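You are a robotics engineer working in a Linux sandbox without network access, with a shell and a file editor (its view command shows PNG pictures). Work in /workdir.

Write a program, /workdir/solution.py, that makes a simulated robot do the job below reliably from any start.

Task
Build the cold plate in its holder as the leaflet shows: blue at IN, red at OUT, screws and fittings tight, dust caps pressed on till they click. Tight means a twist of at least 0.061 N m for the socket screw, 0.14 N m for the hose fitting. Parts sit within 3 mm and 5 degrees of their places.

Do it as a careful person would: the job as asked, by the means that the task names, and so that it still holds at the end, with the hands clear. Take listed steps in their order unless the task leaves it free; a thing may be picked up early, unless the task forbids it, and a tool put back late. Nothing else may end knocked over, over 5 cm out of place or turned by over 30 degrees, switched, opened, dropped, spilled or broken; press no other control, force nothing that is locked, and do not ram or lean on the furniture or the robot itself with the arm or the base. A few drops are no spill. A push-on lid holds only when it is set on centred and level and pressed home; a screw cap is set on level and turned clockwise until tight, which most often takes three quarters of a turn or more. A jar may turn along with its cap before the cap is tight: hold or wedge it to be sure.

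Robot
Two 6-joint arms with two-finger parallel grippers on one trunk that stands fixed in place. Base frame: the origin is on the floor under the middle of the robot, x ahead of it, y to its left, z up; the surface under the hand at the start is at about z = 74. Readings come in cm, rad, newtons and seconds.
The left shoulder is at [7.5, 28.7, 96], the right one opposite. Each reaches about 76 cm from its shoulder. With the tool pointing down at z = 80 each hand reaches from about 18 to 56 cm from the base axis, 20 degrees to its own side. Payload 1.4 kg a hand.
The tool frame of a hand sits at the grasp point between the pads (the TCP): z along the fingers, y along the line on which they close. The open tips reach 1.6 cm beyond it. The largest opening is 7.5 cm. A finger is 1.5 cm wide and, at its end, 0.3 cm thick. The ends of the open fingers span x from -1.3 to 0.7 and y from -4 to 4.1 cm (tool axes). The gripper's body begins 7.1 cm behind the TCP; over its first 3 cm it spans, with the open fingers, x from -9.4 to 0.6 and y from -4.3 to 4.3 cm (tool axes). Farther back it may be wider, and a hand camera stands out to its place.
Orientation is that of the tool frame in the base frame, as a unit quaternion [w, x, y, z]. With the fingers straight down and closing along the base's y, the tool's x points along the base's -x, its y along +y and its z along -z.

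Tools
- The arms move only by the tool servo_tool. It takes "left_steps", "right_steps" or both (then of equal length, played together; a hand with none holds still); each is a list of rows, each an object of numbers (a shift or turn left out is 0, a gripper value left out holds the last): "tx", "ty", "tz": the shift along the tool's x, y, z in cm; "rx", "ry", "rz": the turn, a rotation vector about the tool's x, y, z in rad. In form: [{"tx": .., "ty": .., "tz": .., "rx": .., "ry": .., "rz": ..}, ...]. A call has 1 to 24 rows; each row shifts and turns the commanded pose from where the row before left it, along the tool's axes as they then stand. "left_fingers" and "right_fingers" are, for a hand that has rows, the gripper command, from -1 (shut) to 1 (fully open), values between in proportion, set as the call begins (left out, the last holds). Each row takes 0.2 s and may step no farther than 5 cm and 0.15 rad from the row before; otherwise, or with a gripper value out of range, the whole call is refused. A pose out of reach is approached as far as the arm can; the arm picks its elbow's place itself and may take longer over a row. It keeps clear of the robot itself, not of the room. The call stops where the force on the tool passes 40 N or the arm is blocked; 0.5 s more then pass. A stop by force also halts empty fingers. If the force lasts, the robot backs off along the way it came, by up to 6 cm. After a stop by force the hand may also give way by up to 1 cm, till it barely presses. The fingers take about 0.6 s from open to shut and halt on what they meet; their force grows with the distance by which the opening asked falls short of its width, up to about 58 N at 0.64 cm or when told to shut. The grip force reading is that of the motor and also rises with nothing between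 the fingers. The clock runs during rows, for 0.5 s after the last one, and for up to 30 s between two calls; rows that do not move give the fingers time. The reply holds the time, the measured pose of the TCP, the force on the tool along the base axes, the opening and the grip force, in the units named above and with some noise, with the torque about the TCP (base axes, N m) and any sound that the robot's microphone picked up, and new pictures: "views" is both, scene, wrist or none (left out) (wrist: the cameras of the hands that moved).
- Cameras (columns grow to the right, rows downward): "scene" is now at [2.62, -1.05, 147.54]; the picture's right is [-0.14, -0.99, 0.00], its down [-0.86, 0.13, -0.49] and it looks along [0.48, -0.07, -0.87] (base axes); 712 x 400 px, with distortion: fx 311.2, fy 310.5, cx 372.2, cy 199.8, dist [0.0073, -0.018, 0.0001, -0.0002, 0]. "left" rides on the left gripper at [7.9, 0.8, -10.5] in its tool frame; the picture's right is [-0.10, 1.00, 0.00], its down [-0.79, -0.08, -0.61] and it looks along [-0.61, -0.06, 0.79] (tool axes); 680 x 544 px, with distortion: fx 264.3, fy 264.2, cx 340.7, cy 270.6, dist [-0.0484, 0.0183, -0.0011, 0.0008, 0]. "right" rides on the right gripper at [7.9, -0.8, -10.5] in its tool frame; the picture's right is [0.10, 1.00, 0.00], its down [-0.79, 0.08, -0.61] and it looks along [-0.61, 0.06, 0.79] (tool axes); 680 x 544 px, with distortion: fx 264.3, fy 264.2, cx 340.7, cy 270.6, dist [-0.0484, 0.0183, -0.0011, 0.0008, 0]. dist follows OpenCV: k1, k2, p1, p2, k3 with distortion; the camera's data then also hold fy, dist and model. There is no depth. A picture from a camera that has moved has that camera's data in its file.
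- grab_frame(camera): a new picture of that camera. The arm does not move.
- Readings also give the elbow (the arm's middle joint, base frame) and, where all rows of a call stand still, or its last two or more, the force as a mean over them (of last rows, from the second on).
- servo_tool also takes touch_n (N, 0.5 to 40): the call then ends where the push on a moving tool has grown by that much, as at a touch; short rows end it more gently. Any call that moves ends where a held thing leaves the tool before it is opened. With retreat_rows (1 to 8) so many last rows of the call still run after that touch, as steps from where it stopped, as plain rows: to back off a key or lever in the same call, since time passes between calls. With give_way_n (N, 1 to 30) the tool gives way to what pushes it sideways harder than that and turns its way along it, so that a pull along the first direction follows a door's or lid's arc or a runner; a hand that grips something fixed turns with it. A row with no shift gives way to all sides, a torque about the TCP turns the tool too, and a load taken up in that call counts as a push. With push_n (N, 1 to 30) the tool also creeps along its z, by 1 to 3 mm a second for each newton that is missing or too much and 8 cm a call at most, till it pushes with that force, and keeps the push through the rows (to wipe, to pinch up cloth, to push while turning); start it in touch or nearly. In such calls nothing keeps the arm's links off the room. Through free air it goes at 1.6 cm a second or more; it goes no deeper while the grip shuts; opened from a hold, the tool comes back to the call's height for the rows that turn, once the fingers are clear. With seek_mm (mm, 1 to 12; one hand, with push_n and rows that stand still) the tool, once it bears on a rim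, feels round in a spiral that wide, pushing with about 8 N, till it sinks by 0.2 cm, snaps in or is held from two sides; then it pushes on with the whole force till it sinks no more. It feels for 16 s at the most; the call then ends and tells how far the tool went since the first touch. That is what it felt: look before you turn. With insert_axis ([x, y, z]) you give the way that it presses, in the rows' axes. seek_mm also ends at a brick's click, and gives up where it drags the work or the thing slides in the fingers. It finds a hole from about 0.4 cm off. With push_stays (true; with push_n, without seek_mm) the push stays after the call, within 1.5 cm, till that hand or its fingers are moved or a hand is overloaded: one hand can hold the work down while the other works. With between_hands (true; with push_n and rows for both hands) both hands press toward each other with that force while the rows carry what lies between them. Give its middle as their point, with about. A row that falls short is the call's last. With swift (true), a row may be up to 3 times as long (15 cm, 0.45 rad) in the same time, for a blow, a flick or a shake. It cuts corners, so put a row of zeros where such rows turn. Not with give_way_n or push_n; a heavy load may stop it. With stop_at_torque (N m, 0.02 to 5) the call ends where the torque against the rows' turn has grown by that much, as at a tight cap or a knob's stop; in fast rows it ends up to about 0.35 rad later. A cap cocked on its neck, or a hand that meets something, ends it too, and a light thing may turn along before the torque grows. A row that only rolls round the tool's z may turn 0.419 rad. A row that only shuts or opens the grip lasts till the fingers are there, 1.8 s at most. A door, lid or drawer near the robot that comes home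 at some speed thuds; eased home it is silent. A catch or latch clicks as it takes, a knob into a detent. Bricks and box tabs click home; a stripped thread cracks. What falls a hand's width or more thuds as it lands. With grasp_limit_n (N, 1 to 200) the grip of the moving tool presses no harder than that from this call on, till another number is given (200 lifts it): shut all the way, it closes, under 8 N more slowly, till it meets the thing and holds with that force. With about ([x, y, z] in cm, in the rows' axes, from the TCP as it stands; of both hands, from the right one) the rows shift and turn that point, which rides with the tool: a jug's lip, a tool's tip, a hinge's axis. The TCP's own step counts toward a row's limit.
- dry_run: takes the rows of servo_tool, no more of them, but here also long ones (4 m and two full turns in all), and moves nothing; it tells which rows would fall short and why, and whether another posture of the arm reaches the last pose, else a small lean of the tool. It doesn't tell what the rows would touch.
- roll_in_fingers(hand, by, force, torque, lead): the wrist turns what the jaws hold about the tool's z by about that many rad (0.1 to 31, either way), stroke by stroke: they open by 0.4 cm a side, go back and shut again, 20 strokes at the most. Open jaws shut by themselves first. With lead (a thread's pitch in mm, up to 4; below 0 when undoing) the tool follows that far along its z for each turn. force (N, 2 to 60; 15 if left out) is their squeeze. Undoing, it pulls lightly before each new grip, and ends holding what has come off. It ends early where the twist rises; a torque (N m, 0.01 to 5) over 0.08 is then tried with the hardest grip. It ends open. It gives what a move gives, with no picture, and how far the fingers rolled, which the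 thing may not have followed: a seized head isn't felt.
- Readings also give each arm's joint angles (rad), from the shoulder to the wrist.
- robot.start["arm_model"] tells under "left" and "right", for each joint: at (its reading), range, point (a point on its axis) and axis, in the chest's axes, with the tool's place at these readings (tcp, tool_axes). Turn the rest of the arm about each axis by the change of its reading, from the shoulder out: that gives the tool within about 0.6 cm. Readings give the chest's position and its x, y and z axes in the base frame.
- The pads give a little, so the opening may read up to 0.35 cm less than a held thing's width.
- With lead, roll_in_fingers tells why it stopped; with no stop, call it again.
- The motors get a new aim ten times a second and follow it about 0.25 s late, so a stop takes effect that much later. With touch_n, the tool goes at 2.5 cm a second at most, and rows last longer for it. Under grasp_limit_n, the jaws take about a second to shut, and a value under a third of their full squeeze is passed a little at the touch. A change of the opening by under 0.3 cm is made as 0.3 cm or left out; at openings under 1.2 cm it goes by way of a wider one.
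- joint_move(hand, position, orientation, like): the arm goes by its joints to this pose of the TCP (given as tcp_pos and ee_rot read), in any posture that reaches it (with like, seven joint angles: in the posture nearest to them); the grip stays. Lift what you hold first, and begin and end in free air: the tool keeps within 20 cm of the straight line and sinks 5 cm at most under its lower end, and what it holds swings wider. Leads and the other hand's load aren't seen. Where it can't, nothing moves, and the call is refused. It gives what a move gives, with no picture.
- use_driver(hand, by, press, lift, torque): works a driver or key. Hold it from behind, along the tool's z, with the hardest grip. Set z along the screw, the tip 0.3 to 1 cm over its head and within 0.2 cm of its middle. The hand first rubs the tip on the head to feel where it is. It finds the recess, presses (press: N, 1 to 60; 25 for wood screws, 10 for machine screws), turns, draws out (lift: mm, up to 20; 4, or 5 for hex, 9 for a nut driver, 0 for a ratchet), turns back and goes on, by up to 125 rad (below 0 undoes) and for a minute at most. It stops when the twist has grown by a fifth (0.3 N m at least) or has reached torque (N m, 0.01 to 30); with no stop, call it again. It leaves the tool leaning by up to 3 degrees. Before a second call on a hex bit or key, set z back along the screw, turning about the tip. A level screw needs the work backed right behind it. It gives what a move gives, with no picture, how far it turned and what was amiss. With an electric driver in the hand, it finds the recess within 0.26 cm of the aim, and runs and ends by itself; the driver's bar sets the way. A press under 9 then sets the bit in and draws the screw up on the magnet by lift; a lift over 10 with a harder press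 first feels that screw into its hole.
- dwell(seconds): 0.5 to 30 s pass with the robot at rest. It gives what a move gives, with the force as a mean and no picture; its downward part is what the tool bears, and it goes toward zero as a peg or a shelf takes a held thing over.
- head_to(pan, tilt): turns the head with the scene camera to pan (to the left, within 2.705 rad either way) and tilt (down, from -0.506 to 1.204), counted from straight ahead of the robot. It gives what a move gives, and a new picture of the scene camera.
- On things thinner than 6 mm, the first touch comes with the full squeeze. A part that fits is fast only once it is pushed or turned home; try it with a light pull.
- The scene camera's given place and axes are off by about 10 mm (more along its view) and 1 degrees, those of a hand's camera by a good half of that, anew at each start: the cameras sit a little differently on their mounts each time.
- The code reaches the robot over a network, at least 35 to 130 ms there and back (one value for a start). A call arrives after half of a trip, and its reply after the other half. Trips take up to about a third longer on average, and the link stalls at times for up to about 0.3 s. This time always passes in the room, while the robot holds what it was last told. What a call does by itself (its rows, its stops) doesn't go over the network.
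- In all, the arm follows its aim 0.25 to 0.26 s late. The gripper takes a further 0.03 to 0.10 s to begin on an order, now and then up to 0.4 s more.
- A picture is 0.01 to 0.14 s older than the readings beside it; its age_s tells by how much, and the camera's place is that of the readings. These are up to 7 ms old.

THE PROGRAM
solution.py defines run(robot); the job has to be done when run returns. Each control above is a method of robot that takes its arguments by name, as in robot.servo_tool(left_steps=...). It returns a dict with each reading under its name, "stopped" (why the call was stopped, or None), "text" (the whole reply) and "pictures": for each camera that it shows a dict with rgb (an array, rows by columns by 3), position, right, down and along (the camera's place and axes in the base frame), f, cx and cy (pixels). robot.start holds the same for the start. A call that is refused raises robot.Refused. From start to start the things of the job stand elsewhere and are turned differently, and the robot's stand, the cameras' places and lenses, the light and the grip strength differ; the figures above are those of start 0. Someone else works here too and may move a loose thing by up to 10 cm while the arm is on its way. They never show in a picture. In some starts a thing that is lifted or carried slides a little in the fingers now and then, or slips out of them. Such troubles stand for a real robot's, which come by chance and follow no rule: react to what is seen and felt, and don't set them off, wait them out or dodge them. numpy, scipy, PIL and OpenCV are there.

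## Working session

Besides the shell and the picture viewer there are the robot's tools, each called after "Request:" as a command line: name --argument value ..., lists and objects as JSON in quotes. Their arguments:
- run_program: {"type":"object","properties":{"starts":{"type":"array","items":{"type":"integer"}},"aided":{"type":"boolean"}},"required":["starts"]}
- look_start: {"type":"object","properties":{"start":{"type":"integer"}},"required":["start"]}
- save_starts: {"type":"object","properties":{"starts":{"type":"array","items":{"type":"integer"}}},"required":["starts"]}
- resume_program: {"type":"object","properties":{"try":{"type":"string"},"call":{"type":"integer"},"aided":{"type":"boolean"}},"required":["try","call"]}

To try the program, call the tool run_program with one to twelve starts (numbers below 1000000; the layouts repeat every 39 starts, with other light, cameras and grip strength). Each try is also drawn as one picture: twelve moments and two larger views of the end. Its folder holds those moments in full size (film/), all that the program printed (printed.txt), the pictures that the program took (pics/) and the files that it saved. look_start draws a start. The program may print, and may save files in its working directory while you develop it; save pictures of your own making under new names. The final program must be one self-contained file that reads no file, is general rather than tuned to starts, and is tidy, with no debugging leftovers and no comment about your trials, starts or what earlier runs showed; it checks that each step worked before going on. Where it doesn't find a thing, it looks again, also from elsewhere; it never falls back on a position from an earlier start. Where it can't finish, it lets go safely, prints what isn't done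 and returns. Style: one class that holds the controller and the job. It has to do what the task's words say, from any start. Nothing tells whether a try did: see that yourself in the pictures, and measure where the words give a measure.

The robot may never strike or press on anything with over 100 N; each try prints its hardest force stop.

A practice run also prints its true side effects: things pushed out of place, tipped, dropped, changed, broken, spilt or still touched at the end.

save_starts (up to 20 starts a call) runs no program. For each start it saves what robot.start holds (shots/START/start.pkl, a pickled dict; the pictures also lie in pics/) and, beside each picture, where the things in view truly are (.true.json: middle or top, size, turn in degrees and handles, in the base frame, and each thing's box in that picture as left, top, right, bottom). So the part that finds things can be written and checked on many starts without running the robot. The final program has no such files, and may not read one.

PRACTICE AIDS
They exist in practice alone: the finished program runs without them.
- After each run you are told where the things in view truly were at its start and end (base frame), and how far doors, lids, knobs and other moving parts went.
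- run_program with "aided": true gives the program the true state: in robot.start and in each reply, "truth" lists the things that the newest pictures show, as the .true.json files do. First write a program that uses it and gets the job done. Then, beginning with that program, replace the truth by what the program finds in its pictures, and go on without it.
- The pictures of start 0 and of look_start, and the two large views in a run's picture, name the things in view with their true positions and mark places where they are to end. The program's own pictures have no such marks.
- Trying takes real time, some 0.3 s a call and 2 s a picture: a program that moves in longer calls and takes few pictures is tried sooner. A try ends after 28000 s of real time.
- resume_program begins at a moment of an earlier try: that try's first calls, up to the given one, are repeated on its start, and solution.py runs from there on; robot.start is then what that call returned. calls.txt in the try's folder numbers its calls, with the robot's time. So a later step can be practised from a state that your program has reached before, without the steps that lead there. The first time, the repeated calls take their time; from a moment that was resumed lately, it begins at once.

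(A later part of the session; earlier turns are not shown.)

```bash
cd /workdir && cat src/00_head.py src/10_geometry.py src/20_vision.py
```

```text
"""Builds the cold plate in its holder with two soft arms and their hand cameras."""

import itertools
import math
from types import SimpleNamespace

import cv2
import numpy as np
from scipy.spatial.transform import Rotation

# ----------------------------------------------------------------------------------------------
# Poses (4 x 4, cm) and the arms' kinematics
# ----------------------------------------------------------------------------------------------

HANDS = ("left", "right")
SIDE = {"left": 1.0, "right": -1.0}
OTHER = {"left": "right", "right": "left"}
EX, EY, EZ = np.eye(3)
DOWN = np.diag([-1.0, 1.0, -1.0])
UPPER_ARM, FOREARM, FOREARM_BEND = 26.4, math.hypot(24.5, 6.0), math.atan2(6.0, 24.5)
WRIST_TO_TCP = np.array([4.4, 0.0, 16.63])
JOINT_LOW = np.array([-1.6, -0.9, 0.42, -1.40, 0.18, -1.92])
JOINT_HIGH = np.array([1.6, 1.9, 2.85, 1.40, 2.96, 1.92])
TABLE = 74.0


def unit(v):
    v = np.asarray(v, float)
    return v / np.maximum(np.linalg.norm(v, axis=-1, keepdims=True), 1e-12)


def norm(v):
    return np.linalg.norm(v, axis=-1)


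def rot(vector):
    return cv2.Rodrigues(np.asarray(vector, float))[0]


def rotvec(matrix):
    return Rotation.from_matrix(matrix).as_rotvec()


def pose(position=(0.0, 0.0, 0.0), rotation=np.eye(3)):
    T = np.eye(4)
    T[:3, :3], T[:3, 3] = rotation, position
    return T


def inverse(T):
    return pose(-T[:3, :3].T @ T[:3, 3], T[:3, :3].T)


def apply(T, points):
    return np.asarray(points, float) @ T[:3, :3].T + T[:3, 3]


def shifted(T, shift):
    return pose(T[:3, 3] + shift, T[:3, :3])


def nudged(T, step):
    """T shifted by step[:3] and turned about its own origin by step[3:], both in outer axes."""
    return pose(T[:3, 3] + step[:3], rot(step[3:]) @ T[:3, :3])


def offset(A, B):
    """The step that nudges pose A into pose B."""
    return np.r_[B[:3, 3] - A[:3, 3], rotvec(B[:3, :3] @ A[:3, :3].T)]


def turned_about(T, point, vector):
    R = rot(vector)
    return pose(point + R @ (T[:3, 3] - point), R @ T[:3, :3])


def flat(x, y, z, yaw):
    return pose((x, y, z), rot(EZ * yaw))


def yaw_of(v):
    return math.atan2(v[1], v[0])


def wrap(angle, period=2 * math.pi):
    return (angle + period / 2) % period - period / 2


def attitude(heading, lean):
    """Tool axes with the fingers leaning out of the vertical toward the heading, jaws level."""
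    return rot(EZ * heading) @ DOWN @ rot(-EY * lean)


def lever(arm):
    """Carries a step of a pose over to a point that lies by arm from the pose's origin."""
    M = np.eye(6)
    M[:3, 3:] = ((0, arm[2], -arm[1]), (-arm[2], 0, arm[0]), (arm[1], -arm[0], 0))
    return M


def arm_chain(hand, q):
    """Points on the six joint axes, the axes, the tool pose and the links' turns at joint angles q."""
    s = SIDE[hand]
    links = ((6, 30 * s, 96), (2, 0, 0), (0, 0, UPPER_ARM), (24.5, 0, 6), (0, 0, -7.4), (0, 0, 0))
    turns = q - np.array([0, 0, 1, 1, 1, 0]) * math.pi / 2
    p, R, points, axes, frames = np.zeros(3), np.eye(3), [], [], []
    for link, axis, turn in zip(links, (-s * EZ, EY, EY, EY, s * EX, s * EZ), turns):
        p = p + R @ link
        points.append(p)
        axes.append(R @ axis)
        frames.append(R)
        R = R @ rot(axis * turn)
    R = R @ DOWN
    return np.array(points), np.array(axes), pose(p + R @ WRIST_TO_TCP, R), frames


def forward(hand, q):
    return arm_chain(hand, q)[2]


def jacobian(hand, q):
    points, axes, T, _ = arm_chain(hand, q)
    return np.vstack([np.cross(axes, T[:3, 3] - points).T, axes.T])


def joints_for(hand, T):
    """Joint angles for a tool pose; out of reach, the elbow's angle falls below its range."""
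    s = SIDE[hand]
    wrist = T[:3, 3] - T[:3, :3] @ WRIST_TO_TCP - (6, 30 * s, 96)
    swing = yaw_of(wrist)
    M = rot(-EZ * swing) @ T[:3, :3] @ DOWN
    pitch = math.atan2(M[0, 2], M[2, 2])
    sideways = -math.asin(max(-1.0, min(1.0, M[1, 2])))
    roll = math.atan2(M[1, 0], M[1, 1])
    r = math.hypot(wrist[0], wrist[1]) - 2 + 7.4 * math.sin(pitch)
    z = wrist[2] + 7.4 * math.cos(pitch)
    c = (r * r + z * z - UPPER_ARM ** 2 - FOREARM ** 2) / (2 * UPPER_ARM * FOREARM)
    bend = math.acos(max(-1.0, c)) if c < 1 else 1 - c
    shoulder = math.atan2(r, z) - math.atan2(FOREARM * math.sin(bend), UPPER_ARM + FOREARM * math.cos(bend))
    elbow = bend + FOREARM_BEND
    return np.array([-s * swing, shoulder, elbow, pitch + math.pi - shoulder - elbow,
                     math.pi / 2 + s * sideways, s * roll])


def joint_room(q):
    """How far the joint nearest to an end of its working range is from that end (rad)."""
    return float(min((q - JOINT_LOW).min(), (JOINT_HIGH - q).min()))


# What sets the true tool apart from the one that is read: the joints' zeros, the place and tilt of
# each link, the wrist's flex, the play in the first joint, and last the camera's seat on its mount.
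ERROR_SPREAD = np.r_[[0.01] * 3, [0.04] * 3, 2.5, 2.5, 0.5, [0.012] * 3, ([0.08] * 3 + [0.0014] * 3) * 5,
                     [0.005] * 3, 0.0015, [0.7] * 3, [0.008] * 3]
ERROR_MEAN = np.r_[np.zeros(45), -0.002, np.zeros(6)]


def true_tool(hand, q, swing, errors):
    """The true tool pose at the joint readings q, and its steps per change of each error."""
    points, axes, T, frames = arm_chain(hand, q + errors[:6])
    levers = [lever(T[:3, 3] - p) for p in points]
    J = np.array([M[:, 3:] @ axis for M, axis in zip(levers, axes)]).T
    load = 0.06 * np.cross(points - apply(T, (-4.2, 0, -9)), axes)[:, 2]
    links = [np.hstack([M[:, :3] @ R, M[:, 3:] @ R]) for M, R in zip(levers, frames)]
    slopes = np.hstack([J, *links, (J * load)[:, 3:], J[:, :1] * swing, np.zeros((6, 6))])
    return nudged(T, slopes[:, 6:] @ errors[6:]), slopes


def camera_mount(hand, errors):
    """The pose of a hand's camera in its tool frame."""
    tilted = np.array([[0, -0.791, -0.612], [1, 0, 0], [0, -0.612, 0.791]])
    drawn = pose((7.9, 0.8 * SIDE[hand], -10.5), rot(EZ * 0.098 * SIDE[hand]) @ rot(rotvec(tilted)))
    return nudged(drawn, errors[-6:])


ROBOT_BOXES = [(pose((0, 0, 70)), (15.2, 40, 20.5)), (pose((0, 0, 120)), (6, 8, 40)),
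               (pose((6, 30, 100)), (8, 7, 10)), (pose((6, -30, 100)), (8, 7, 10))]
TIP_BALLS, FINGER_BALLS = 12, 22


def hand_balls(hand, opening):
    """Balls (x, y, z, radius) in the tool frame that outline the gripper; the fingers come first."""
    finger = ((0.57, 0.0, 1.55, 0), (0.57, 0.28, 1.55, 0), (-0.6, 0.0, 1.55, 0), (-0.6, 0.28, 1.55, 0),
              (0.32, 0.25, 0.5, 0.25), (-1.55, 0.25, 0, 0.25), (0.2, 0.4, -0.6, 0.37), (0.1, 0.5, -1.7, 0.47),
              (-0.2, 0.85, -3.2, 0.77), (-0.5, 1.2, -4.7, 1.07), (-2.85, 0.4, -1.6, 0.35), (-4.4, 0.6, -3.4, 0.45),
              (-6.6, 0.7, -5.1, 0.8), (-8.6, 0.8, -5.8, 0.9))
    balls = [(x, s * (opening / 2 + y), z, r) for x, y, z, r in finger for s in (1, -1)]
    balls += [(x, y, -8.6, 1.7) for x in (-7.9, -4.4, -0.9) for y in (-3.2, 0, 3.2)]
    balls += [(-4.4, 0, z, 3.6) for z in (-12, -16.6)]
    balls += [(x, y + 0.8 * SIDE[hand], z, 0.6) for y in (-1.7, 0, 1.7)
              for x, z in ((9.3, -10.7), (9.3, -12.8), (6.8, -11.6), (3.5, -11.5))]
    return np.array(balls)


def arm_balls(hand, q):
    """Balls in the base frame that outline the wrist's motors and the forearm."""
    points, axes, _, _ = arm_chain(hand, q)
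    outward = SIDE[hand] * axes[4]
    centres = [points[4] + 3.5 * outward, points[4] + 7.5 * outward, points[3] + 4 * outward]
    centres += [points[3] + k * (points[2] - points[3]) for k in (0, 0.25, 0.5)]
    return np.c_[centres, np.full(len(centres), 4.0)]


def box_gaps(balls, boxes):
    """The gap between each box (pose, half sizes) and each ball."""
    frames, halves = np.array([b[0] for b in boxes]), np.array([b[1] for b in boxes])
    beyond = np.abs((balls[None, :, :3] - frames[:, None, :3, 3]) @ frames[:, :3, :3]) - halves[:, None]
    return norm(np.maximum(beyond, 0)) + np.minimum(beyond.max(2), 0) - balls[:, 3]


def obstructed(eye, points, boxes):
    """Tells for each point if a box stands between it and the eye."""
    frames, halves = np.array([b[0] for b in boxes]), np.array([b[1] for b in boxes])[:, None] - 0.03
    start = (eye - frames[:, None, :3, 3]) @ frames[:, :3, :3]
    way = (points - eye) @ frames[:, :3, :3] + 1e-9
    a, b = (-halves - start) / way, (halves - start) / way
    enter, leave = np.minimum(a, b).max(2), np.maximum(a, b).min(2)
    return np.any((enter < leave) & (leave > 0) & (enter < 0.98), 0)


# ----------------------------------------------------------------------------------------------
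# Cameras, and fitting the edges of a known shape to pictures
# ----------------------------------------------------------------------------------------------

# Colour directions in which the inside of an edge differs from its outside; ANY takes any change.
ANY = (0.0, 0.0, 0.0)
DARK = (-0.58, -0.58, -0.58)
YELLOW = (0.7, 0.7, -1.0)
RED = (1.0, -1.0, 0.0)
BLUE = (-1.0, 0.0, 1.0)
GREEN = (-1.0, 1.0, 0.0)
COPPER = (1.0, -0.7, -0.3)
BORDER = 80


def make_view(picture, T=None):
    """A picture made ready for measuring, taken from pose T or else from where its data say."""
    if T is None:
        T = pose(picture["position"], rot(rotvec(np.array([picture[k] for k in ("right", "down", "along")]).T)))
    image = np.asarray(picture["rgb"], np.float32) / 200
    smooth = cv2.GaussianBlur(image, (0, 0), 0.8)
    slopes = [np.pad(cv2.Sobel(smooth, -1, dx, 1 - dx, scale=0.35), ((BORDER,) * 2, (BORDER,) * 2, (0, 0)))
              for dx in (1, 0)]
    hidden = np.pad(np.zeros(np.subtract(image.shape[:2], 8), np.uint8), 4, constant_values=255)
    return SimpleNamespace(T=T, image=image, slopes=slopes, hidden=hidden, f=np.array([picture["f"], picture["fy"]]),
                           c=np.array([picture["cx"], picture["cy"]]), dist=np.array(picture["dist"], float))


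def project(view, points):
    X = (np.asarray(points, float) - view.T[:3, 3]) @ view.T[:3, :3]
    depth = np.maximum(X[..., 2], 1e-3)
    x, y = X[..., 0] / depth, X[..., 1] / depth
    k1, k2, p1, p2, _ = view.dist
    r = np.minimum(x * x + y * y, 3.2)
    gain = 1 + r * (k1 + r * k2)
    u = x * gain + 2 * p1 * x * y + p2 * (r + 2 * x * x)
    v = y * gain + 2 * p2 * x * y + p1 * (r + 2 * y * y)
    return np.where((r < 3.2)[..., None], np.stack([u, v], -1) * view.f + view.c, -999.0)


def rays(view, pixels):
    K = np.array([[view.f[0], 0, view.c[0]], [0, view.f[1], view.c[1]], [0, 0, 1]])
    xy = cv2.undistortPoints(np.asarray(pixels, float).reshape(-1, 1, 2), K, view.dist)[:, 0]
    return unit(np.c_[xy, np.ones(len(xy))] @ view.T[:3, :3].T)


def sample(image, pixels, outside=0):
    pixels = np.asarray(pixels, np.float32)
    grid = pixels if pixels.ndim == 3 else pixels[None]
    values = cv2.remap(image, grid[..., 0], grid[..., 1], cv2.INTER_LINEAR, borderValue=(outside,) * 3)
    return values if pixels.ndim == 3 else values[0]


def edge(points, tangents, outward, tint):
    """Edge samples, one a row: place, direction, a vector toward the outside, colour direction."""
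    return np.hstack(np.broadcast_arrays(points, tangents, outward, np.asarray(tint, float)))


def line_edge(a, b, outward, tint, spacing=0.2, trim=0.12):
    a, b = np.asarray(a, float), np.asarray(b, float)
    length = norm(b - a)
    count = max(1, round((length - 2 * trim) / spacing))
    along = trim + (np.arange(count) + 0.5) / count * (length - 2 * trim)
    return edge(a + along[:, None] * unit(b - a), unit(b - a), outward, tint)


def ring_edge(centre, radius, tint, count=16):
    angles = (np.arange(count) + 0.5) * 2 * math.pi / count
    out = np.c_[np.cos(angles), np.sin(angles), np.zeros(count)]
    return edge(np.asarray(centre, float) + radius * out, np.cross(EZ, out), out, tint)


def sides(half):
    """The four sides of a rectangle: outward direction and both ends."""
    for n, t, a, b in ((EX, EY, *half), (-EX, EY, *half), (EY, EX, *half[::-1]), (-EY, EX, *half[::-1])):
        yield n, n * a - t * b, n * a + t * b


def patch_edge(centre, half, tint, spacing=0.2):
    return np.vstack([line_edge(a + centre, b + centre, n, tint, spacing) for n, a, b in sides(half)])


def edges_in_picture(view, T, edges):
    """Each edge sample's place, pixel, directions along and outward, and outward pixels per cm of shift."""
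    R = T[:3, :3]
    points = apply(T, edges[:, :3])
    across = unit(np.cross(points - view.T[:3, 3], edges[:, 3:6] @ R.T))
    across *= np.sign(np.sum(across * (edges[:, 6:9] @ R.T), 1))[:, None]
    pixels = project(view, points)
    along = unit(project(view, points + 0.01 * edges[:, 3:6] @ R.T) - pixels)
    normal = along[:, ::-1] * (1, -1)
    gain = np.sum(normal * (project(view, points + 0.01 * across) - pixels), 1, keepdims=True) / 0.01
    return points, pixels, along, normal * np.sign(gain), across * np.abs(gain)


def measure_edges(view, T, edges, reach):
    """Looks across each projected edge sample for the picture's edge.

    Gives the samples' pixel shifts per step of the pose, the shifts found, and the edges' contrast.
    """
    points, pixels, along, normal, slope = edges_in_picture(view, T, edges)
    seen = sample(view.hidden, pixels, 255) == 0
    if not seen.any():
        return np.zeros((0, 6)), np.zeros(0), np.zeros(0), seen
    rows = np.hstack([slope, np.cross(points - T[:3, 3], slope)])[seen]
    steps = np.arange(-2 * reach - 3, 2 * reach + 4) / 2
    strip = pixels[seen, None] + normal[seen, None] * steps[:, None]
    profile = sum(sample(view.image, strip + k * along[seen, None]) for k in (-1, 0, 1)) / 3
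    change = profile[:, :-4] - profile[:, 4:]
    tint = edges[seen, None, 9:]
    contrast = np.where(np.any(tint, 2), np.sum(change * tint, 2), norm(change))
    before, here, after = contrast[:, :-2], contrast[:, 1:-1], contrast[:, 2:]
    steps = steps[3:-3]
    peaks = np.where((here >= before) & (here > after), np.maximum(here, 0), 0)
    best = (np.arange(len(rows)), np.argmax(peaks * np.exp(-(steps / reach) ** 2), 1))
    curve = np.minimum(before[best] - 2 * here[best] + after[best], -1e-6)
    shift = steps[best[1]] + np.clip(0.25 * (before[best] - after[best]) / curve, -0.25, 0.25)
    return rows, shift, peaks[best], seen


def fit_pose(views, T, outline, spread, reaches=(6, 3, 2), basis=np.eye(6)):
    """Refines pose T of a shape against the views.

    outline(eye) gives the shape's edges as seen from a point in its own frame. The pose may change
    along the columns of basis, by about spread each.
    """
    start, belief = T, np.diag(1 / np.square(spread))
    reduce = np.linalg.pinv(basis)
    for reach in reaches:
        found = [measure_edges(v, T, outline(apply(inverse(T), v.T[:3, 3])), reach) for v in views]
        rows, shift, contrast = (np.concatenate([f[k] for f in found]) for k in range(3))
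        rows, trust = rows @ basis, np.clip(contrast / 0.1 - 0.15, 0, 1)
        moved, step = reduce @ offset(start, T), np.zeros(basis.shape[1])
        for scale in np.geomspace(reach, max(0.5, reach / 6), 5):
            weight = trust / (1 + ((shift - rows @ step) / scale) ** 2) ** 2 / max(3 * scale, 2) ** 2
            info = rows.T @ (rows * weight[:, None])
            step = np.linalg.solve(info + belief, rows.T @ (weight * shift) - belief @ moved)
        T = nudged(T, basis @ step)
    match = trust * np.exp(-0.5 * ((shift - rows @ step) / 0.8) ** 2)
    return SimpleNamespace(T=T, info=info, count=len(match), score=float(match.sum() / max(len(match), 1)))


def sweep(view, guesses, outline, radius):
    """Slides the outline of each guessed pose over the picture, by up to radius cm; best matches first."""
    eye, matches = view.T[:3, 3], []
    for T in guesses:
        depth = (T[:3, 3] - eye) @ view.T[:3, 2]
        edges = outline(apply(inverse(T), eye))
        edges = edges[::len(edges) // 120 + 1]
        _, pixels, _, normal, _ = edges_in_picture(view, T, edges)
        seen = sample(view.hidden, pixels, 255) == 0
        if depth < 3 or seen.sum() < 6:
            continue
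        reach = min(int(radius * view.f[0] / depth) + 1, BORDER)
        total = np.zeros((2 * reach + 1, 2 * reach + 1), np.float32)
        for (u, v), n, tint in zip(np.rint(pixels[seen]).astype(int) + BORDER, normal[seen].tolist(), edges[seen, 9:]):
            window = np.s_[v - reach:v + reach + 1, u - reach:u + reach + 1]
            change = view.slopes[0][window] * -n[0] - view.slopes[1][window] * n[1]
            contrast = np.maximum(change @ tint.astype(np.float32), 0) if tint.any() else norm(change)
            total += contrast / (contrast + 0.15)
        _, best, _, (u, v) = cv2.minMaxLoc(total)
        shift = view.T[:3, :2] @ ((u - reach, v - reach) / view.f) * depth
        matches.append((best / (seen.sum() + 8), shifted(T, shift)))
    return [T for _, T in sorted(matches, key=lambda match: -match[0])]


def on_level(eye, point, height):
    """Where the line from the eye through the point is at that height."""
    return eye + (point - eye) * ((height - eye[2]) / (point[..., 2:] - eye[2]))


def turned_outline(profile, eye, spacing=0.1):
    """Visible edges of a body of revolution about z; a profile row is z0, r0, z1, r1, colour direction."""
    bearing, distance = yaw_of(eye), max(math.hypot(eye[0], eye[1]), 1e-6)
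    edges = []
    for k, (z0, r0, z1, r1, tint) in enumerate(profile):
        grazing = (r0 + (r1 - r0) * (eye[2] - z0) / (z1 - z0)) / distance
        for sign in (1, -1) if abs(grazing) < 0.95 else ():
            out = rot(EZ * (bearing + sign * math.acos(grazing)))[:, 0]
            edges.append(line_edge(r0 * out + z0 * EZ, r1 * out + z1 * EZ, out, tint, spacing, 0.04))
        for z, r, end in ((z0, r0, -1), (z1, r1, 1)):
            if 0 <= k + end < len(profile) and profile[k + end][2 - end] > r - 0.1:
                continue
            rim = ring_edge(z * EZ, r, tint, 24)
            wall_shows = rim[:, 6:8] @ eye[:2] / distance > grazing
            edges.append(rim[wall_shows != (end * (eye[2] - z) > 0)])
    edges = np.vstack(edges)
    path = edges[:, None, :3] + unit(eye - edges[:, None, :3]) * np.arange(0.1, 3, 0.1)[:, None]
    heights = np.ravel([(row[0] + 0.01, row[2] - 0.01) for row in profile])
    radii = np.interp(path[..., 2], heights, np.ravel([(row[1], row[3]) for row in profile]), 0, 0)
    return edges[np.all(norm(path[..., :2]) > radii - 0.02, 1)]
```

```bash
cd /workdir && cat src/30_parts.py src/40_motion.py
```

```text
# ----------------------------------------------------------------------------------------------
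# The things on the bench. Each has its origin in the middle of its underside and z up when fitted.
# ----------------------------------------------------------------------------------------------

PLATE = (5.6, 2.8)
HOLDER_HEIGHT, BASE_HEIGHT, GASKET_HEIGHT, MANIFOLD_HEIGHT, FIN_HEIGHT = 0.8, 0.75, 0.2, 1.6, 1.25
POCKET_DEPTH, PIN_HEIGHT = 0.25, 1.0
SCREW_HOLES = [(x, y) for x, y in ((4.8, 2.0), (-4.8, -2.0), (4.8, -2.0), (-4.8, 2.0))]
PORTS = {"blue": -2.4, "red": 2.4}
TINTS = {"blue": BLUE, "red": RED}


def finger_outline(opening):
    lines = (((0.57, 0.285, 1.4), (0.57, 0.726, -1.1), EY), ((0.57, 0.861, -1.5), (0.57, 2.197, -4.7), EY),
             ((-0.585, 0.008, 1.4), (-1.77, 0.012, 0.1), -EY), ((-1.77, 0.012, 0.1), (-3.12, 0.1, -1.4), -EY),
             ((-3.12, 0.1, -1.4), (-4.73, 0.218, -3.1), -EY), ((0.5, 0.05, 1.55), (0.5, 0.25, 1.55), EZ))
    return np.vstack([line_edge((a + EY * opening / 2) * mirror, (b + EY * opening / 2) * mirror, out * mirror, DARK, 0.08, 0)
                      for a, b, out in lines for mirror in ((1, 1, 1), (1, -1, 1))])


def gripper_hulls(opening):
    """Convex pieces of the gripper, as corner points in the tool frame."""
    cuts = ((1.55, -0.6, 0, 0.28), (0.1, -1.8, 0, 0.52), (-1.4, -3.15, 0.1, 0.85), (-3.1, -4.8, 0.2, 1.55),
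            (-5, -9.4, 0.2, 2.4), (-7.1, -9.4, 0, 3))
    hulls = [[(x, s * (opening / 2 + y), z) for z, back, inner, outer in pair for x in (back, 0.57) for y in (inner, outer)]
             for pair in itertools.pairwise(cuts) for s in (1, -1)]
    return hulls + [list(itertools.product((-9.4, 0.6), (-5, 5), (-6.3, -10)))]


def holder_outline(eye):
    top = HOLDER_HEIGHT
    edges = [patch_edge((0, 0, top - 0.14), (5.23, 8.22), YELLOW), patch_edge((-4.31, 2.4, top), (0.615, 1.4), BLUE),
             patch_edge((-4.31, -2.4, top), (0.615, 1.4), RED)]
    return np.vstack(edges + [ring_edge((x, y, top + 0.18), 0.125, DARK, 8) for x in (4.5, -4.5) for y in (7.5, -7.5)])


def hole_edges(height, radius, tint):
    return [ring_edge((x, y, height), radius, tint, 12) for x, y in SCREW_HOLES]


def base_outline(eye):
    edges = [patch_edge(BASE_HEIGHT * EZ, PLATE, ANY)] + hole_edges(BASE_HEIGHT, 0.21, DARK)
    for x, (n, a, b) in itertools.product((2.1, -2.1), sides((1.62, 1.32))):
        centre = np.array([x, 0, BASE_HEIGHT])
        if unit(eye - centre) @ n < -0.4:
            edges.append(line_edge(a + centre, b + centre, n, DARK))
    return np.vstack(edges)


def fin_outline(eye):
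    edges = [patch_edge(FIN_HEIGHT * EZ, (1.6, 1.3), ANY, 0.12)]
    for n, a, b in sides((1.6, 1.3)):
        if (eye - a) @ n > 0:
            edges.append(line_edge(a + 0.03 * EZ, b + 0.03 * EZ, n, ANY))
            for corner, out in ((a, a - b), (b, b - a)):
                if (eye - corner) @ out < 0:
                    edges.append(line_edge(corner, corner + FIN_HEIGHT * EZ, unit(corner), ANY))
    return np.vstack(edges)


def gasket_outline(eye):
    hollow = np.negative(GREEN)
    edges = hole_edges(GASKET_HEIGHT, 0.26, hollow) + [ring_edge((x, 0, GASKET_HEIGHT), 0.21, hollow, 12) for x in (4.9, -4.9)]
    return np.vstack(edges + [patch_edge(GASKET_HEIGHT * EZ, PLATE, GREEN), patch_edge(GASKET_HEIGHT * EZ, (3.95, 1.46), hollow)])


def manifold_outline(eye):
    top = MANIFOLD_HEIGHT
    edges = hole_edges(top, 0.25, DARK) + [ring_edge((x, 0, top), 0.19, DARK, 12) for x in (4.9, -4.9)]
    edges += [line_edge(a + top * EZ, b + top * EZ, n, ANY if (eye - a) @ n > 0 else DARK) for n, a, b in sides(PLATE)]
    for colour, x in PORTS.items():
        edges += [ring_edge((x, 0, top + 0.02), 1.52, TINTS[colour], 24), ring_edge((x, 0, top), 0.65, DARK),
                  ring_edge((x, 0, top + 0.02), 1.11, np.negative(TINTS[colour]), 24)]
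    return np.vstack(edges)


def block(half, height, centre=(0, 0), foot=0.0):
    return pose((*centre, (foot + height) / 2)), (*half, (height - foot) / 2)


def flat_shape(outline, half, height, *extras, **handling):
    return SimpleNamespace(outline=outline, half=half, height=height, profile=None,
                           boxes=[block(half, height), *extras], **handling)


def turned_shape(*profile, **handling):
    return SimpleNamespace(outline=lambda eye: turned_outline(profile, eye), height=profile[-1][2], profile=profile,
                           half=(max(row[1] for row in profile),) * 2,
                           boxes=[block((0.9 * max(r0, r1),) * 2, z1, foot=z0) for z0, r0, z1, r1, _ in profile], **handling)


# Handling: the squeeze (N); how high the fingertips are on the standing part; where they take the
# lying part along its axis; its tilt at rest on its side.
SHAPES = {
    "holder": flat_shape(holder_outline, (5.2, 8.2), HOLDER_HEIGHT,
                         *(block((0.55, 0.6), HOLDER_HEIGHT + 0.55, (x, y)) for x in (2.65, -2.65) for y in (5.4, -5.4))),
    "base": flat_shape(base_outline, PLATE, BASE_HEIGHT,
                       *(block((0.2, 0.2), BASE_HEIGHT + PIN_HEIGHT, (x, 0)) for x in (4.9, -4.9)), squeeze=50, tips=0.08),
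    "fin": flat_shape(fin_outline, (1.6, 1.3), FIN_HEIGHT, squeeze=12, tips=0.42),
    "gasket": flat_shape(gasket_outline, PLATE, GASKET_HEIGHT, squeeze=6, tips=-0.3),
    "manifold": flat_shape(manifold_outline, PLATE, MANIFOLD_HEIGHT, squeeze=40, tips=0.3),
    "screw": turned_shape((0, 0.17, 0.1, 0.25, ANY), (0.1, 0.25, 2.2, 0.25, ANY), (2.2, 0.425, 2.7, 0.425, ANY),
                          squeeze=30, tips=1.95, waist=2.45, rest=1.49),
    **{f"{colour} fitting": turned_shape((0, 0.62, 0.45, 0.62, ANY), (0.45, 1.09, 1.5, 1.09, tint), (1.5, 0.45, 3.2, 0.45, ANY),
                                         squeeze=30, tips=0.6, waist=1.3, rest=math.pi / 2) for colour, tint in TINTS.items()},
    **{f"{colour} cap": turned_shape((0, 0.7, 1.85, 0.7, tint), (1.85, 0.7, 2.0, 0.55, tint),
                                     squeeze=15, tips=0.8, waist=1.4, rest=math.pi / 2) for colour, tint in TINTS.items()},
}


def make_thing(kind, T, boxes=None):
    shape = SHAPES.get(kind)
    return SimpleNamespace(kind=kind, T=T, shape=shape, boxes=boxes or shape.boxes, fitted=False)


def middle(thing):
    return apply(thing.T, EZ * thing.shape.height / 2)


def lying(centre, heading, tilt, height):
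    """The pose of a turned part round that centre, its top tipped by tilt toward the heading."""
    return pose(centre, rot(EZ * heading) @ rot(EY * tilt)) @ pose(-EZ * height / 2)


def grip_pose(point, tip_height, heading, lean):
    """The tool pose with the pinch over the point and the fingers' lowest corner at that height."""
    R = attitude(heading, lean)
    pinch = R @ (np.clip(0.6 * lean, -0.45, 0.35), 0, 1.25)
    drop = 1.55 * math.cos(lean) + 0.58 * abs(math.sin(lean))
    return pose((point[0] - pinch[0], point[1] - pinch[1], tip_height + drop), R)


def grip_ways(thing):
    """The ways to take a thing as it lies: pinch point, fingertip height, heading and width."""
    T, shape = thing.T, thing.shape
    if not shape.profile:
        turns = range(4) if shape.half[0] < 3 else (0, 2)
        return [(T[:3, 3], T[2, 3] + shape.tips, yaw_of(T[:3, 0]) + k * math.pi / 2, 2 * shape.half[1 - k % 2]) for k in turns]
    if T[2, 2] > 0.9:
        point = apply(T, EZ * shape.tips)
        return [(point, point[2], heading, 2 * shape.half[0]) for heading in np.arange(-2.4, 2.5, 0.3)]
    point = apply(T, EZ * shape.waist)
    return [(point, max(point[2] - 0.6, TABLE + 0.03), yaw_of(s * T[:3, 2]), 2 * shape.half[0]) for s in (1, -1)]


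def squared_up(thing, grasp):
    """The pose that a thing takes in the tool frame as the jaws close on it from that one."""
    across = grasp[1, :3] * (1, 1, 0)
    across = grasp[:3, :3] @ unit(across if thing.shape.profile else np.round(across))
    grasp = turned_about(grasp, 1.2 * EZ, np.cross(across, EY))
    return shifted(grasp, -EY * grasp[1, 3])


# ----------------------------------------------------------------------------------------------
# The controller and the job
# ----------------------------------------------------------------------------------------------

STIFFNESS = np.array([8000.0, 8000.0, 8000.0, 4000.0, 1000.0, 1000.0])
FRICTION_BAND = np.array([0.004, 0.014, 0.010, 0.008, 0.007, 0.006])


class Assembler:
    """Moves the arms, finds the parts and builds the cold plate."""

    def __init__(self, robot):
        self.robot = robot
        self.now = dict(robot.start)
        self.things = []
        self.holder = None
        self.arms = {hand: SimpleNamespace(
            aim=self.joints(hand), way=np.ones(6), sag=np.zeros(6), band=FRICTION_BAND.copy(),
            errors=ERROR_MEAN.copy(), sightings=[], drift=np.eye(4), held=None, grasp=None) for hand in HANDS}

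    # ---- readings ----------------------------------------------------------------------------

    def call(self, control, **arguments):
        reply = getattr(self.robot, control)(**arguments)
        self.now.update(reply)
        return reply

    def joints(self, hand):
        """The joint angles, made to agree with the tool position, which is read more finely."""
        T = pose(self.now[hand + "_tcp_pos"], Rotation.from_quat(np.roll(self.now[hand + "_ee_rot"], -1)).as_matrix())
        q = np.delete(self.now[hand + "_joint angles"], 2)
        J = jacobian(hand, q) * np.array([[100], [100], [100], [1000], [1000], [1000]])
        miss = offset(forward(hand, q), T) * (100, 100, 100, 1000, 1000, 1000)
        return q + np.linalg.solve(J.T @ J + 1e6 * np.eye(6), J.T @ miss)

    def tool(self, hand, q=None):
        arm = self.arms[hand]
        return arm.drift @ true_tool(hand, self.joints(hand) if q is None else q, arm.way[0], arm.errors)[0]

    def opening(self, hand):
        return self.now[hand + "_grip_width"]

    def solve(self, hand, T):
        """The joint readings at which the true tool stands at T."""
        arm = self.arms[hand]
        T = inverse(arm.drift) @ T
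        q = joints_for(hand, T) - arm.errors[:6]
        for _ in range(2):
            slopes = true_tool(hand, np.clip(q, JOINT_LOW, JOINT_HIGH), arm.way[0], arm.errors)[1]
            q = joints_for(hand, nudged(T, -slopes[:, 6:] @ arm.errors[6:])) - arm.errors[:6]
        return q

    # ---- motion ------------------------------------------------------------------------------

    def drive(self, hand, aims, pace=3.0, **options):
        """Sends the commanded joint angles through the aims, by pace cm a row at most."""
        arm, path = self.arms[hand], [self.arms[hand].aim]
        for aim in aims:
            probes = [forward(hand, q) for q in np.linspace(path[-1], aim, 7)]
            steps = 6 * np.array([offset(A, B) for A, B in itertools.pairwise(probes)])
            count = int(max(norm(steps[:, :3]).max() / pace, norm(steps[:, 3:]).max() / 0.135)) + 1
            path += list(np.linspace(path[-1], aim, count + 1)[1:])
        for first in range(0, len(path) - 1, 24):
            part = path[first:first + 25]
            steps = [inverse(forward(hand, a)) @ forward(hand, b) for a, b in itertools.pairwise(part)]
            rows = [dict(zip(("tx", "ty", "tz", "rx", "ry", "rz"), offset(np.eye(4), D).tolist())) for D in steps]
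            reply = self.call("servo_tool", **{hand + "_steps": rows}, **options)
            arm.aim = part[-1]
            if reply["stopped"]:
                arm.aim = self.joints(hand)
                break
        return reply

    def move(self, hand, path, pace=3.0, push=None, **options):
        """Takes the joints along a path, leading each by the lag that its friction is known to cause.

        With push (N) the tool is in touch with something, and the soft joints are wound up to press down so hard.
        """
        arm, aims = self.arms[hand], []
        start = last = self.joints(hand)
        aim = arm.aim
        for q in path:
            moving = np.abs(q - last) > (0.0003 if push is None else 0)
            arm.way = np.where(moving, np.sign(q - last), arm.way)
            aim = np.where(moving, q + arm.sag + arm.band * arm.way, aim)
            last = np.where(moving, q, last)
            aims.append(aim - (push or 0) * jacobian(hand, q)[2] / STIFFNESS)
        reply = self.drive(hand, aims, pace, **options)
        if push is None and not reply["stopped"]:
            short = np.clip(last - self.joints(hand), -0.03, 0.03) * moving
            far = np.abs(last - start) > 0.015
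            arm.sag = np.clip(arm.sag + np.where(far, 0.7, 0.35) * short, -0.08, 0.08)
            arm.band = np.clip(arm.band + 0.2 * short * arm.way, 0.5 * FRICTION_BAND, 1.3 * FRICTION_BAND)
        return reply

    def slide(self, hand, T, pace=1.5, **options):
        """Moves the tool to T in a straight line."""
        start = self.tool(hand)
        step = offset(start, T)
        count = int(max(norm(step[:3]) / (0.8 * pace), norm(step[3:]) / 0.11)) + 1
        path = [self.solve(hand, nudged(start, step * k / count)) for k in range(1, count + 1)]
        return self.move(hand, path, max(pace, 3.0), **options)

    def settle(self, hand, T, within=0.05, point=(0.0, 0.0, 0.0), tries=10):
        """Corrects the tool until a point of it is within so many cm of where it is with the tool at T."""
        arm, goal = self.arms[hand], T @ pose(point)
        weights = np.array([1, 1, 1, 5, 5, 5])
        for _ in range(tries):
            q, tool = self.joints(hand), self.tool(hand)
            miss = offset(tool @ pose(point), goal)
            if norm(miss * (1, 1, 0.4, 3, 3, 3)) < within:
                return True
            J = lever(tool[:3, :3] @ point) @ jacobian(hand, q + arm.errors[:6]) * weights[:, None]
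            effort = np.full(6, 4.0)
            for _ in range(2):
                step = np.linalg.solve(J.T @ J + np.diag(effort), J.T @ (weights * miss))
                effort = np.where((step * arm.way < 0) & (np.abs(step) < 0.003), 2000.0, 4.0)
            if self.move(hand, [q + 0.6 * step])["stopped"]:
                break
        return False

    def set_fingers(self, hand, opening, force=200):
        """Opens the fingers so wide, or shuts them with a limited force, and gives the opening reached."""
        order = {hand + "_fingers": float(np.clip(opening / 3.75 - 1, -1, 1)), "grasp_limit_n": force}
        for _ in range(4):
            before = self.opening(hand)
            self.drive(hand, [self.arms[hand].aim] * 2, **order)
            if min(abs(self.opening(hand) - before), abs(self.opening(hand) - opening) - 0.15) < 0.04:
                break
        return self.opening(hand)

    # ---- keeping clear -----------------------------------------------------------------------

    def balls(self, hand, q, T, opening):
        arm = self.arms[hand]
        local = hand_balls(hand, opening)
        return np.vstack([np.c_[apply(T, local[:, :3]), local[:, 3]],
                          arm_balls(hand, q + arm.errors[:6]) + np.r_[arm.errors[6:9], 0]])

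    def clearance(self, hand, T, opening=None, spare=(), q=None):
        """The least gap (cm) round the hand with the tool at T; below zero where the arm cannot stand so.

        The fingertips may come near the table, and the fingers near the things to spare.
        """
        q = self.solve(hand, T) if q is None else q
        if joint_room(q) < 0:
            return joint_room(q) - 10
        balls = self.balls(hand, q, T, self.opening(hand) if opening is None else opening)
        held = [arm.held for arm in self.arms.values()]
        boxes = [(thing.T @ frame, half, any(thing is s for s in spare)) for thing in self.things
                 if not any(thing is h for h in held) for frame, half in thing.boxes]
        boxes += [(shifted(frame, self.arms[hand].errors[6:9]), half, False) for frame, half in ROBOT_BOXES]
        gaps = box_gaps(balls, boxes)
        gaps[[box[2] for box in boxes], :FINGER_BALLS] = np.inf
        other = OTHER[hand]
        others = self.balls(other, self.arms[other].aim, self.tool(other, self.arms[other].aim), self.opening(other))
        between = norm(balls[:, None, :3] - others[:, :3]) - balls[:, 3:] - others[:, 3]
        return min(gaps.min(), between.min() - 1, (balls[TIP_BALLS:, 2] - balls[TIP_BALLS:, 3]).min() - TABLE)

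    def passable(self, hand, path, margin, spare):
        """Tells if the joint path keeps the margin, or near its ends as much as they have themselves."""
        stops = np.vstack([np.linspace(a, b, int(np.abs(b - a).max() / 0.06) + 2) for a, b in itertools.pairwise(path)])
        poses = [self.tool(hand, q) for q in stops]
        gaps = np.array([self.clearance(hand, T, spare=spare, q=np.clip(q, JOINT_LOW, JOINT_HIGH))
                         for q, T in zip(stops, poses)])
        return gaps.min() >= min(margin, gaps[0] - 0.1, gaps[-1] - 0.1)

    def raised(self, hand, T, height):
        """Joints for a pose over T at that height, drawn toward the shoulder where the reach is short."""
        inward = unit((6 - T[0, 3], 30 * SIDE[hand] - T[1, 3], 0))
        lift = max(height - T[2, 3], 0)
        options = [self.solve(hand, shifted(T, lift * (EZ + k * inward))) for k in (0, 0.25, -0.25, 0.5)]
        return np.clip(max(options, key=lambda q: min(joint_room(q), 0)), JOINT_LOW, JOINT_HIGH)

    def travel(self, hand, T, spare=(), **options):
        """Takes the tool to T over the top of everything."""
        self.arms[hand].drift = np.eye(4)
        start, here, goal = self.joints(hand), self.tool(hand), self.solve(hand, T)
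        floor = TABLE + (9 if self.arms[hand].held else 0)
        for margin, height in itertools.product((2.0, 0.8), (floor, TABLE + 12, TABLE + 18, TABLE + 24, TABLE + 30)):
            path = [self.raised(hand, here, height), self.raised(hand, T, height), goal]
            if joint_room(goal) > -0.08 and self.passable(hand, [start] + path, margin, spare):
                path = [q for q, end in zip(path, (here, T)) if end[2, 3] < height] + [goal]
                if not self.move(hand, path, 3.0 if self.arms[hand].held else 4.0, **options)["stopped"]:
                    return
                break
        raise RuntimeError(f"the {hand} arm has no free way to {T[:3, 3].round(1)}")

    def park(self, hand):
        s = SIDE[hand]
        T = pose((22, 45 * s, 102), attitude(0.7 * s, 0.35))
        if norm(offset(self.tool(hand), T)) > 4:
            self.travel(hand, T)

    def bearing(self, hand, point):
        return math.atan2(point[1] - 30 * SIDE[hand], point[0] - 6)
```

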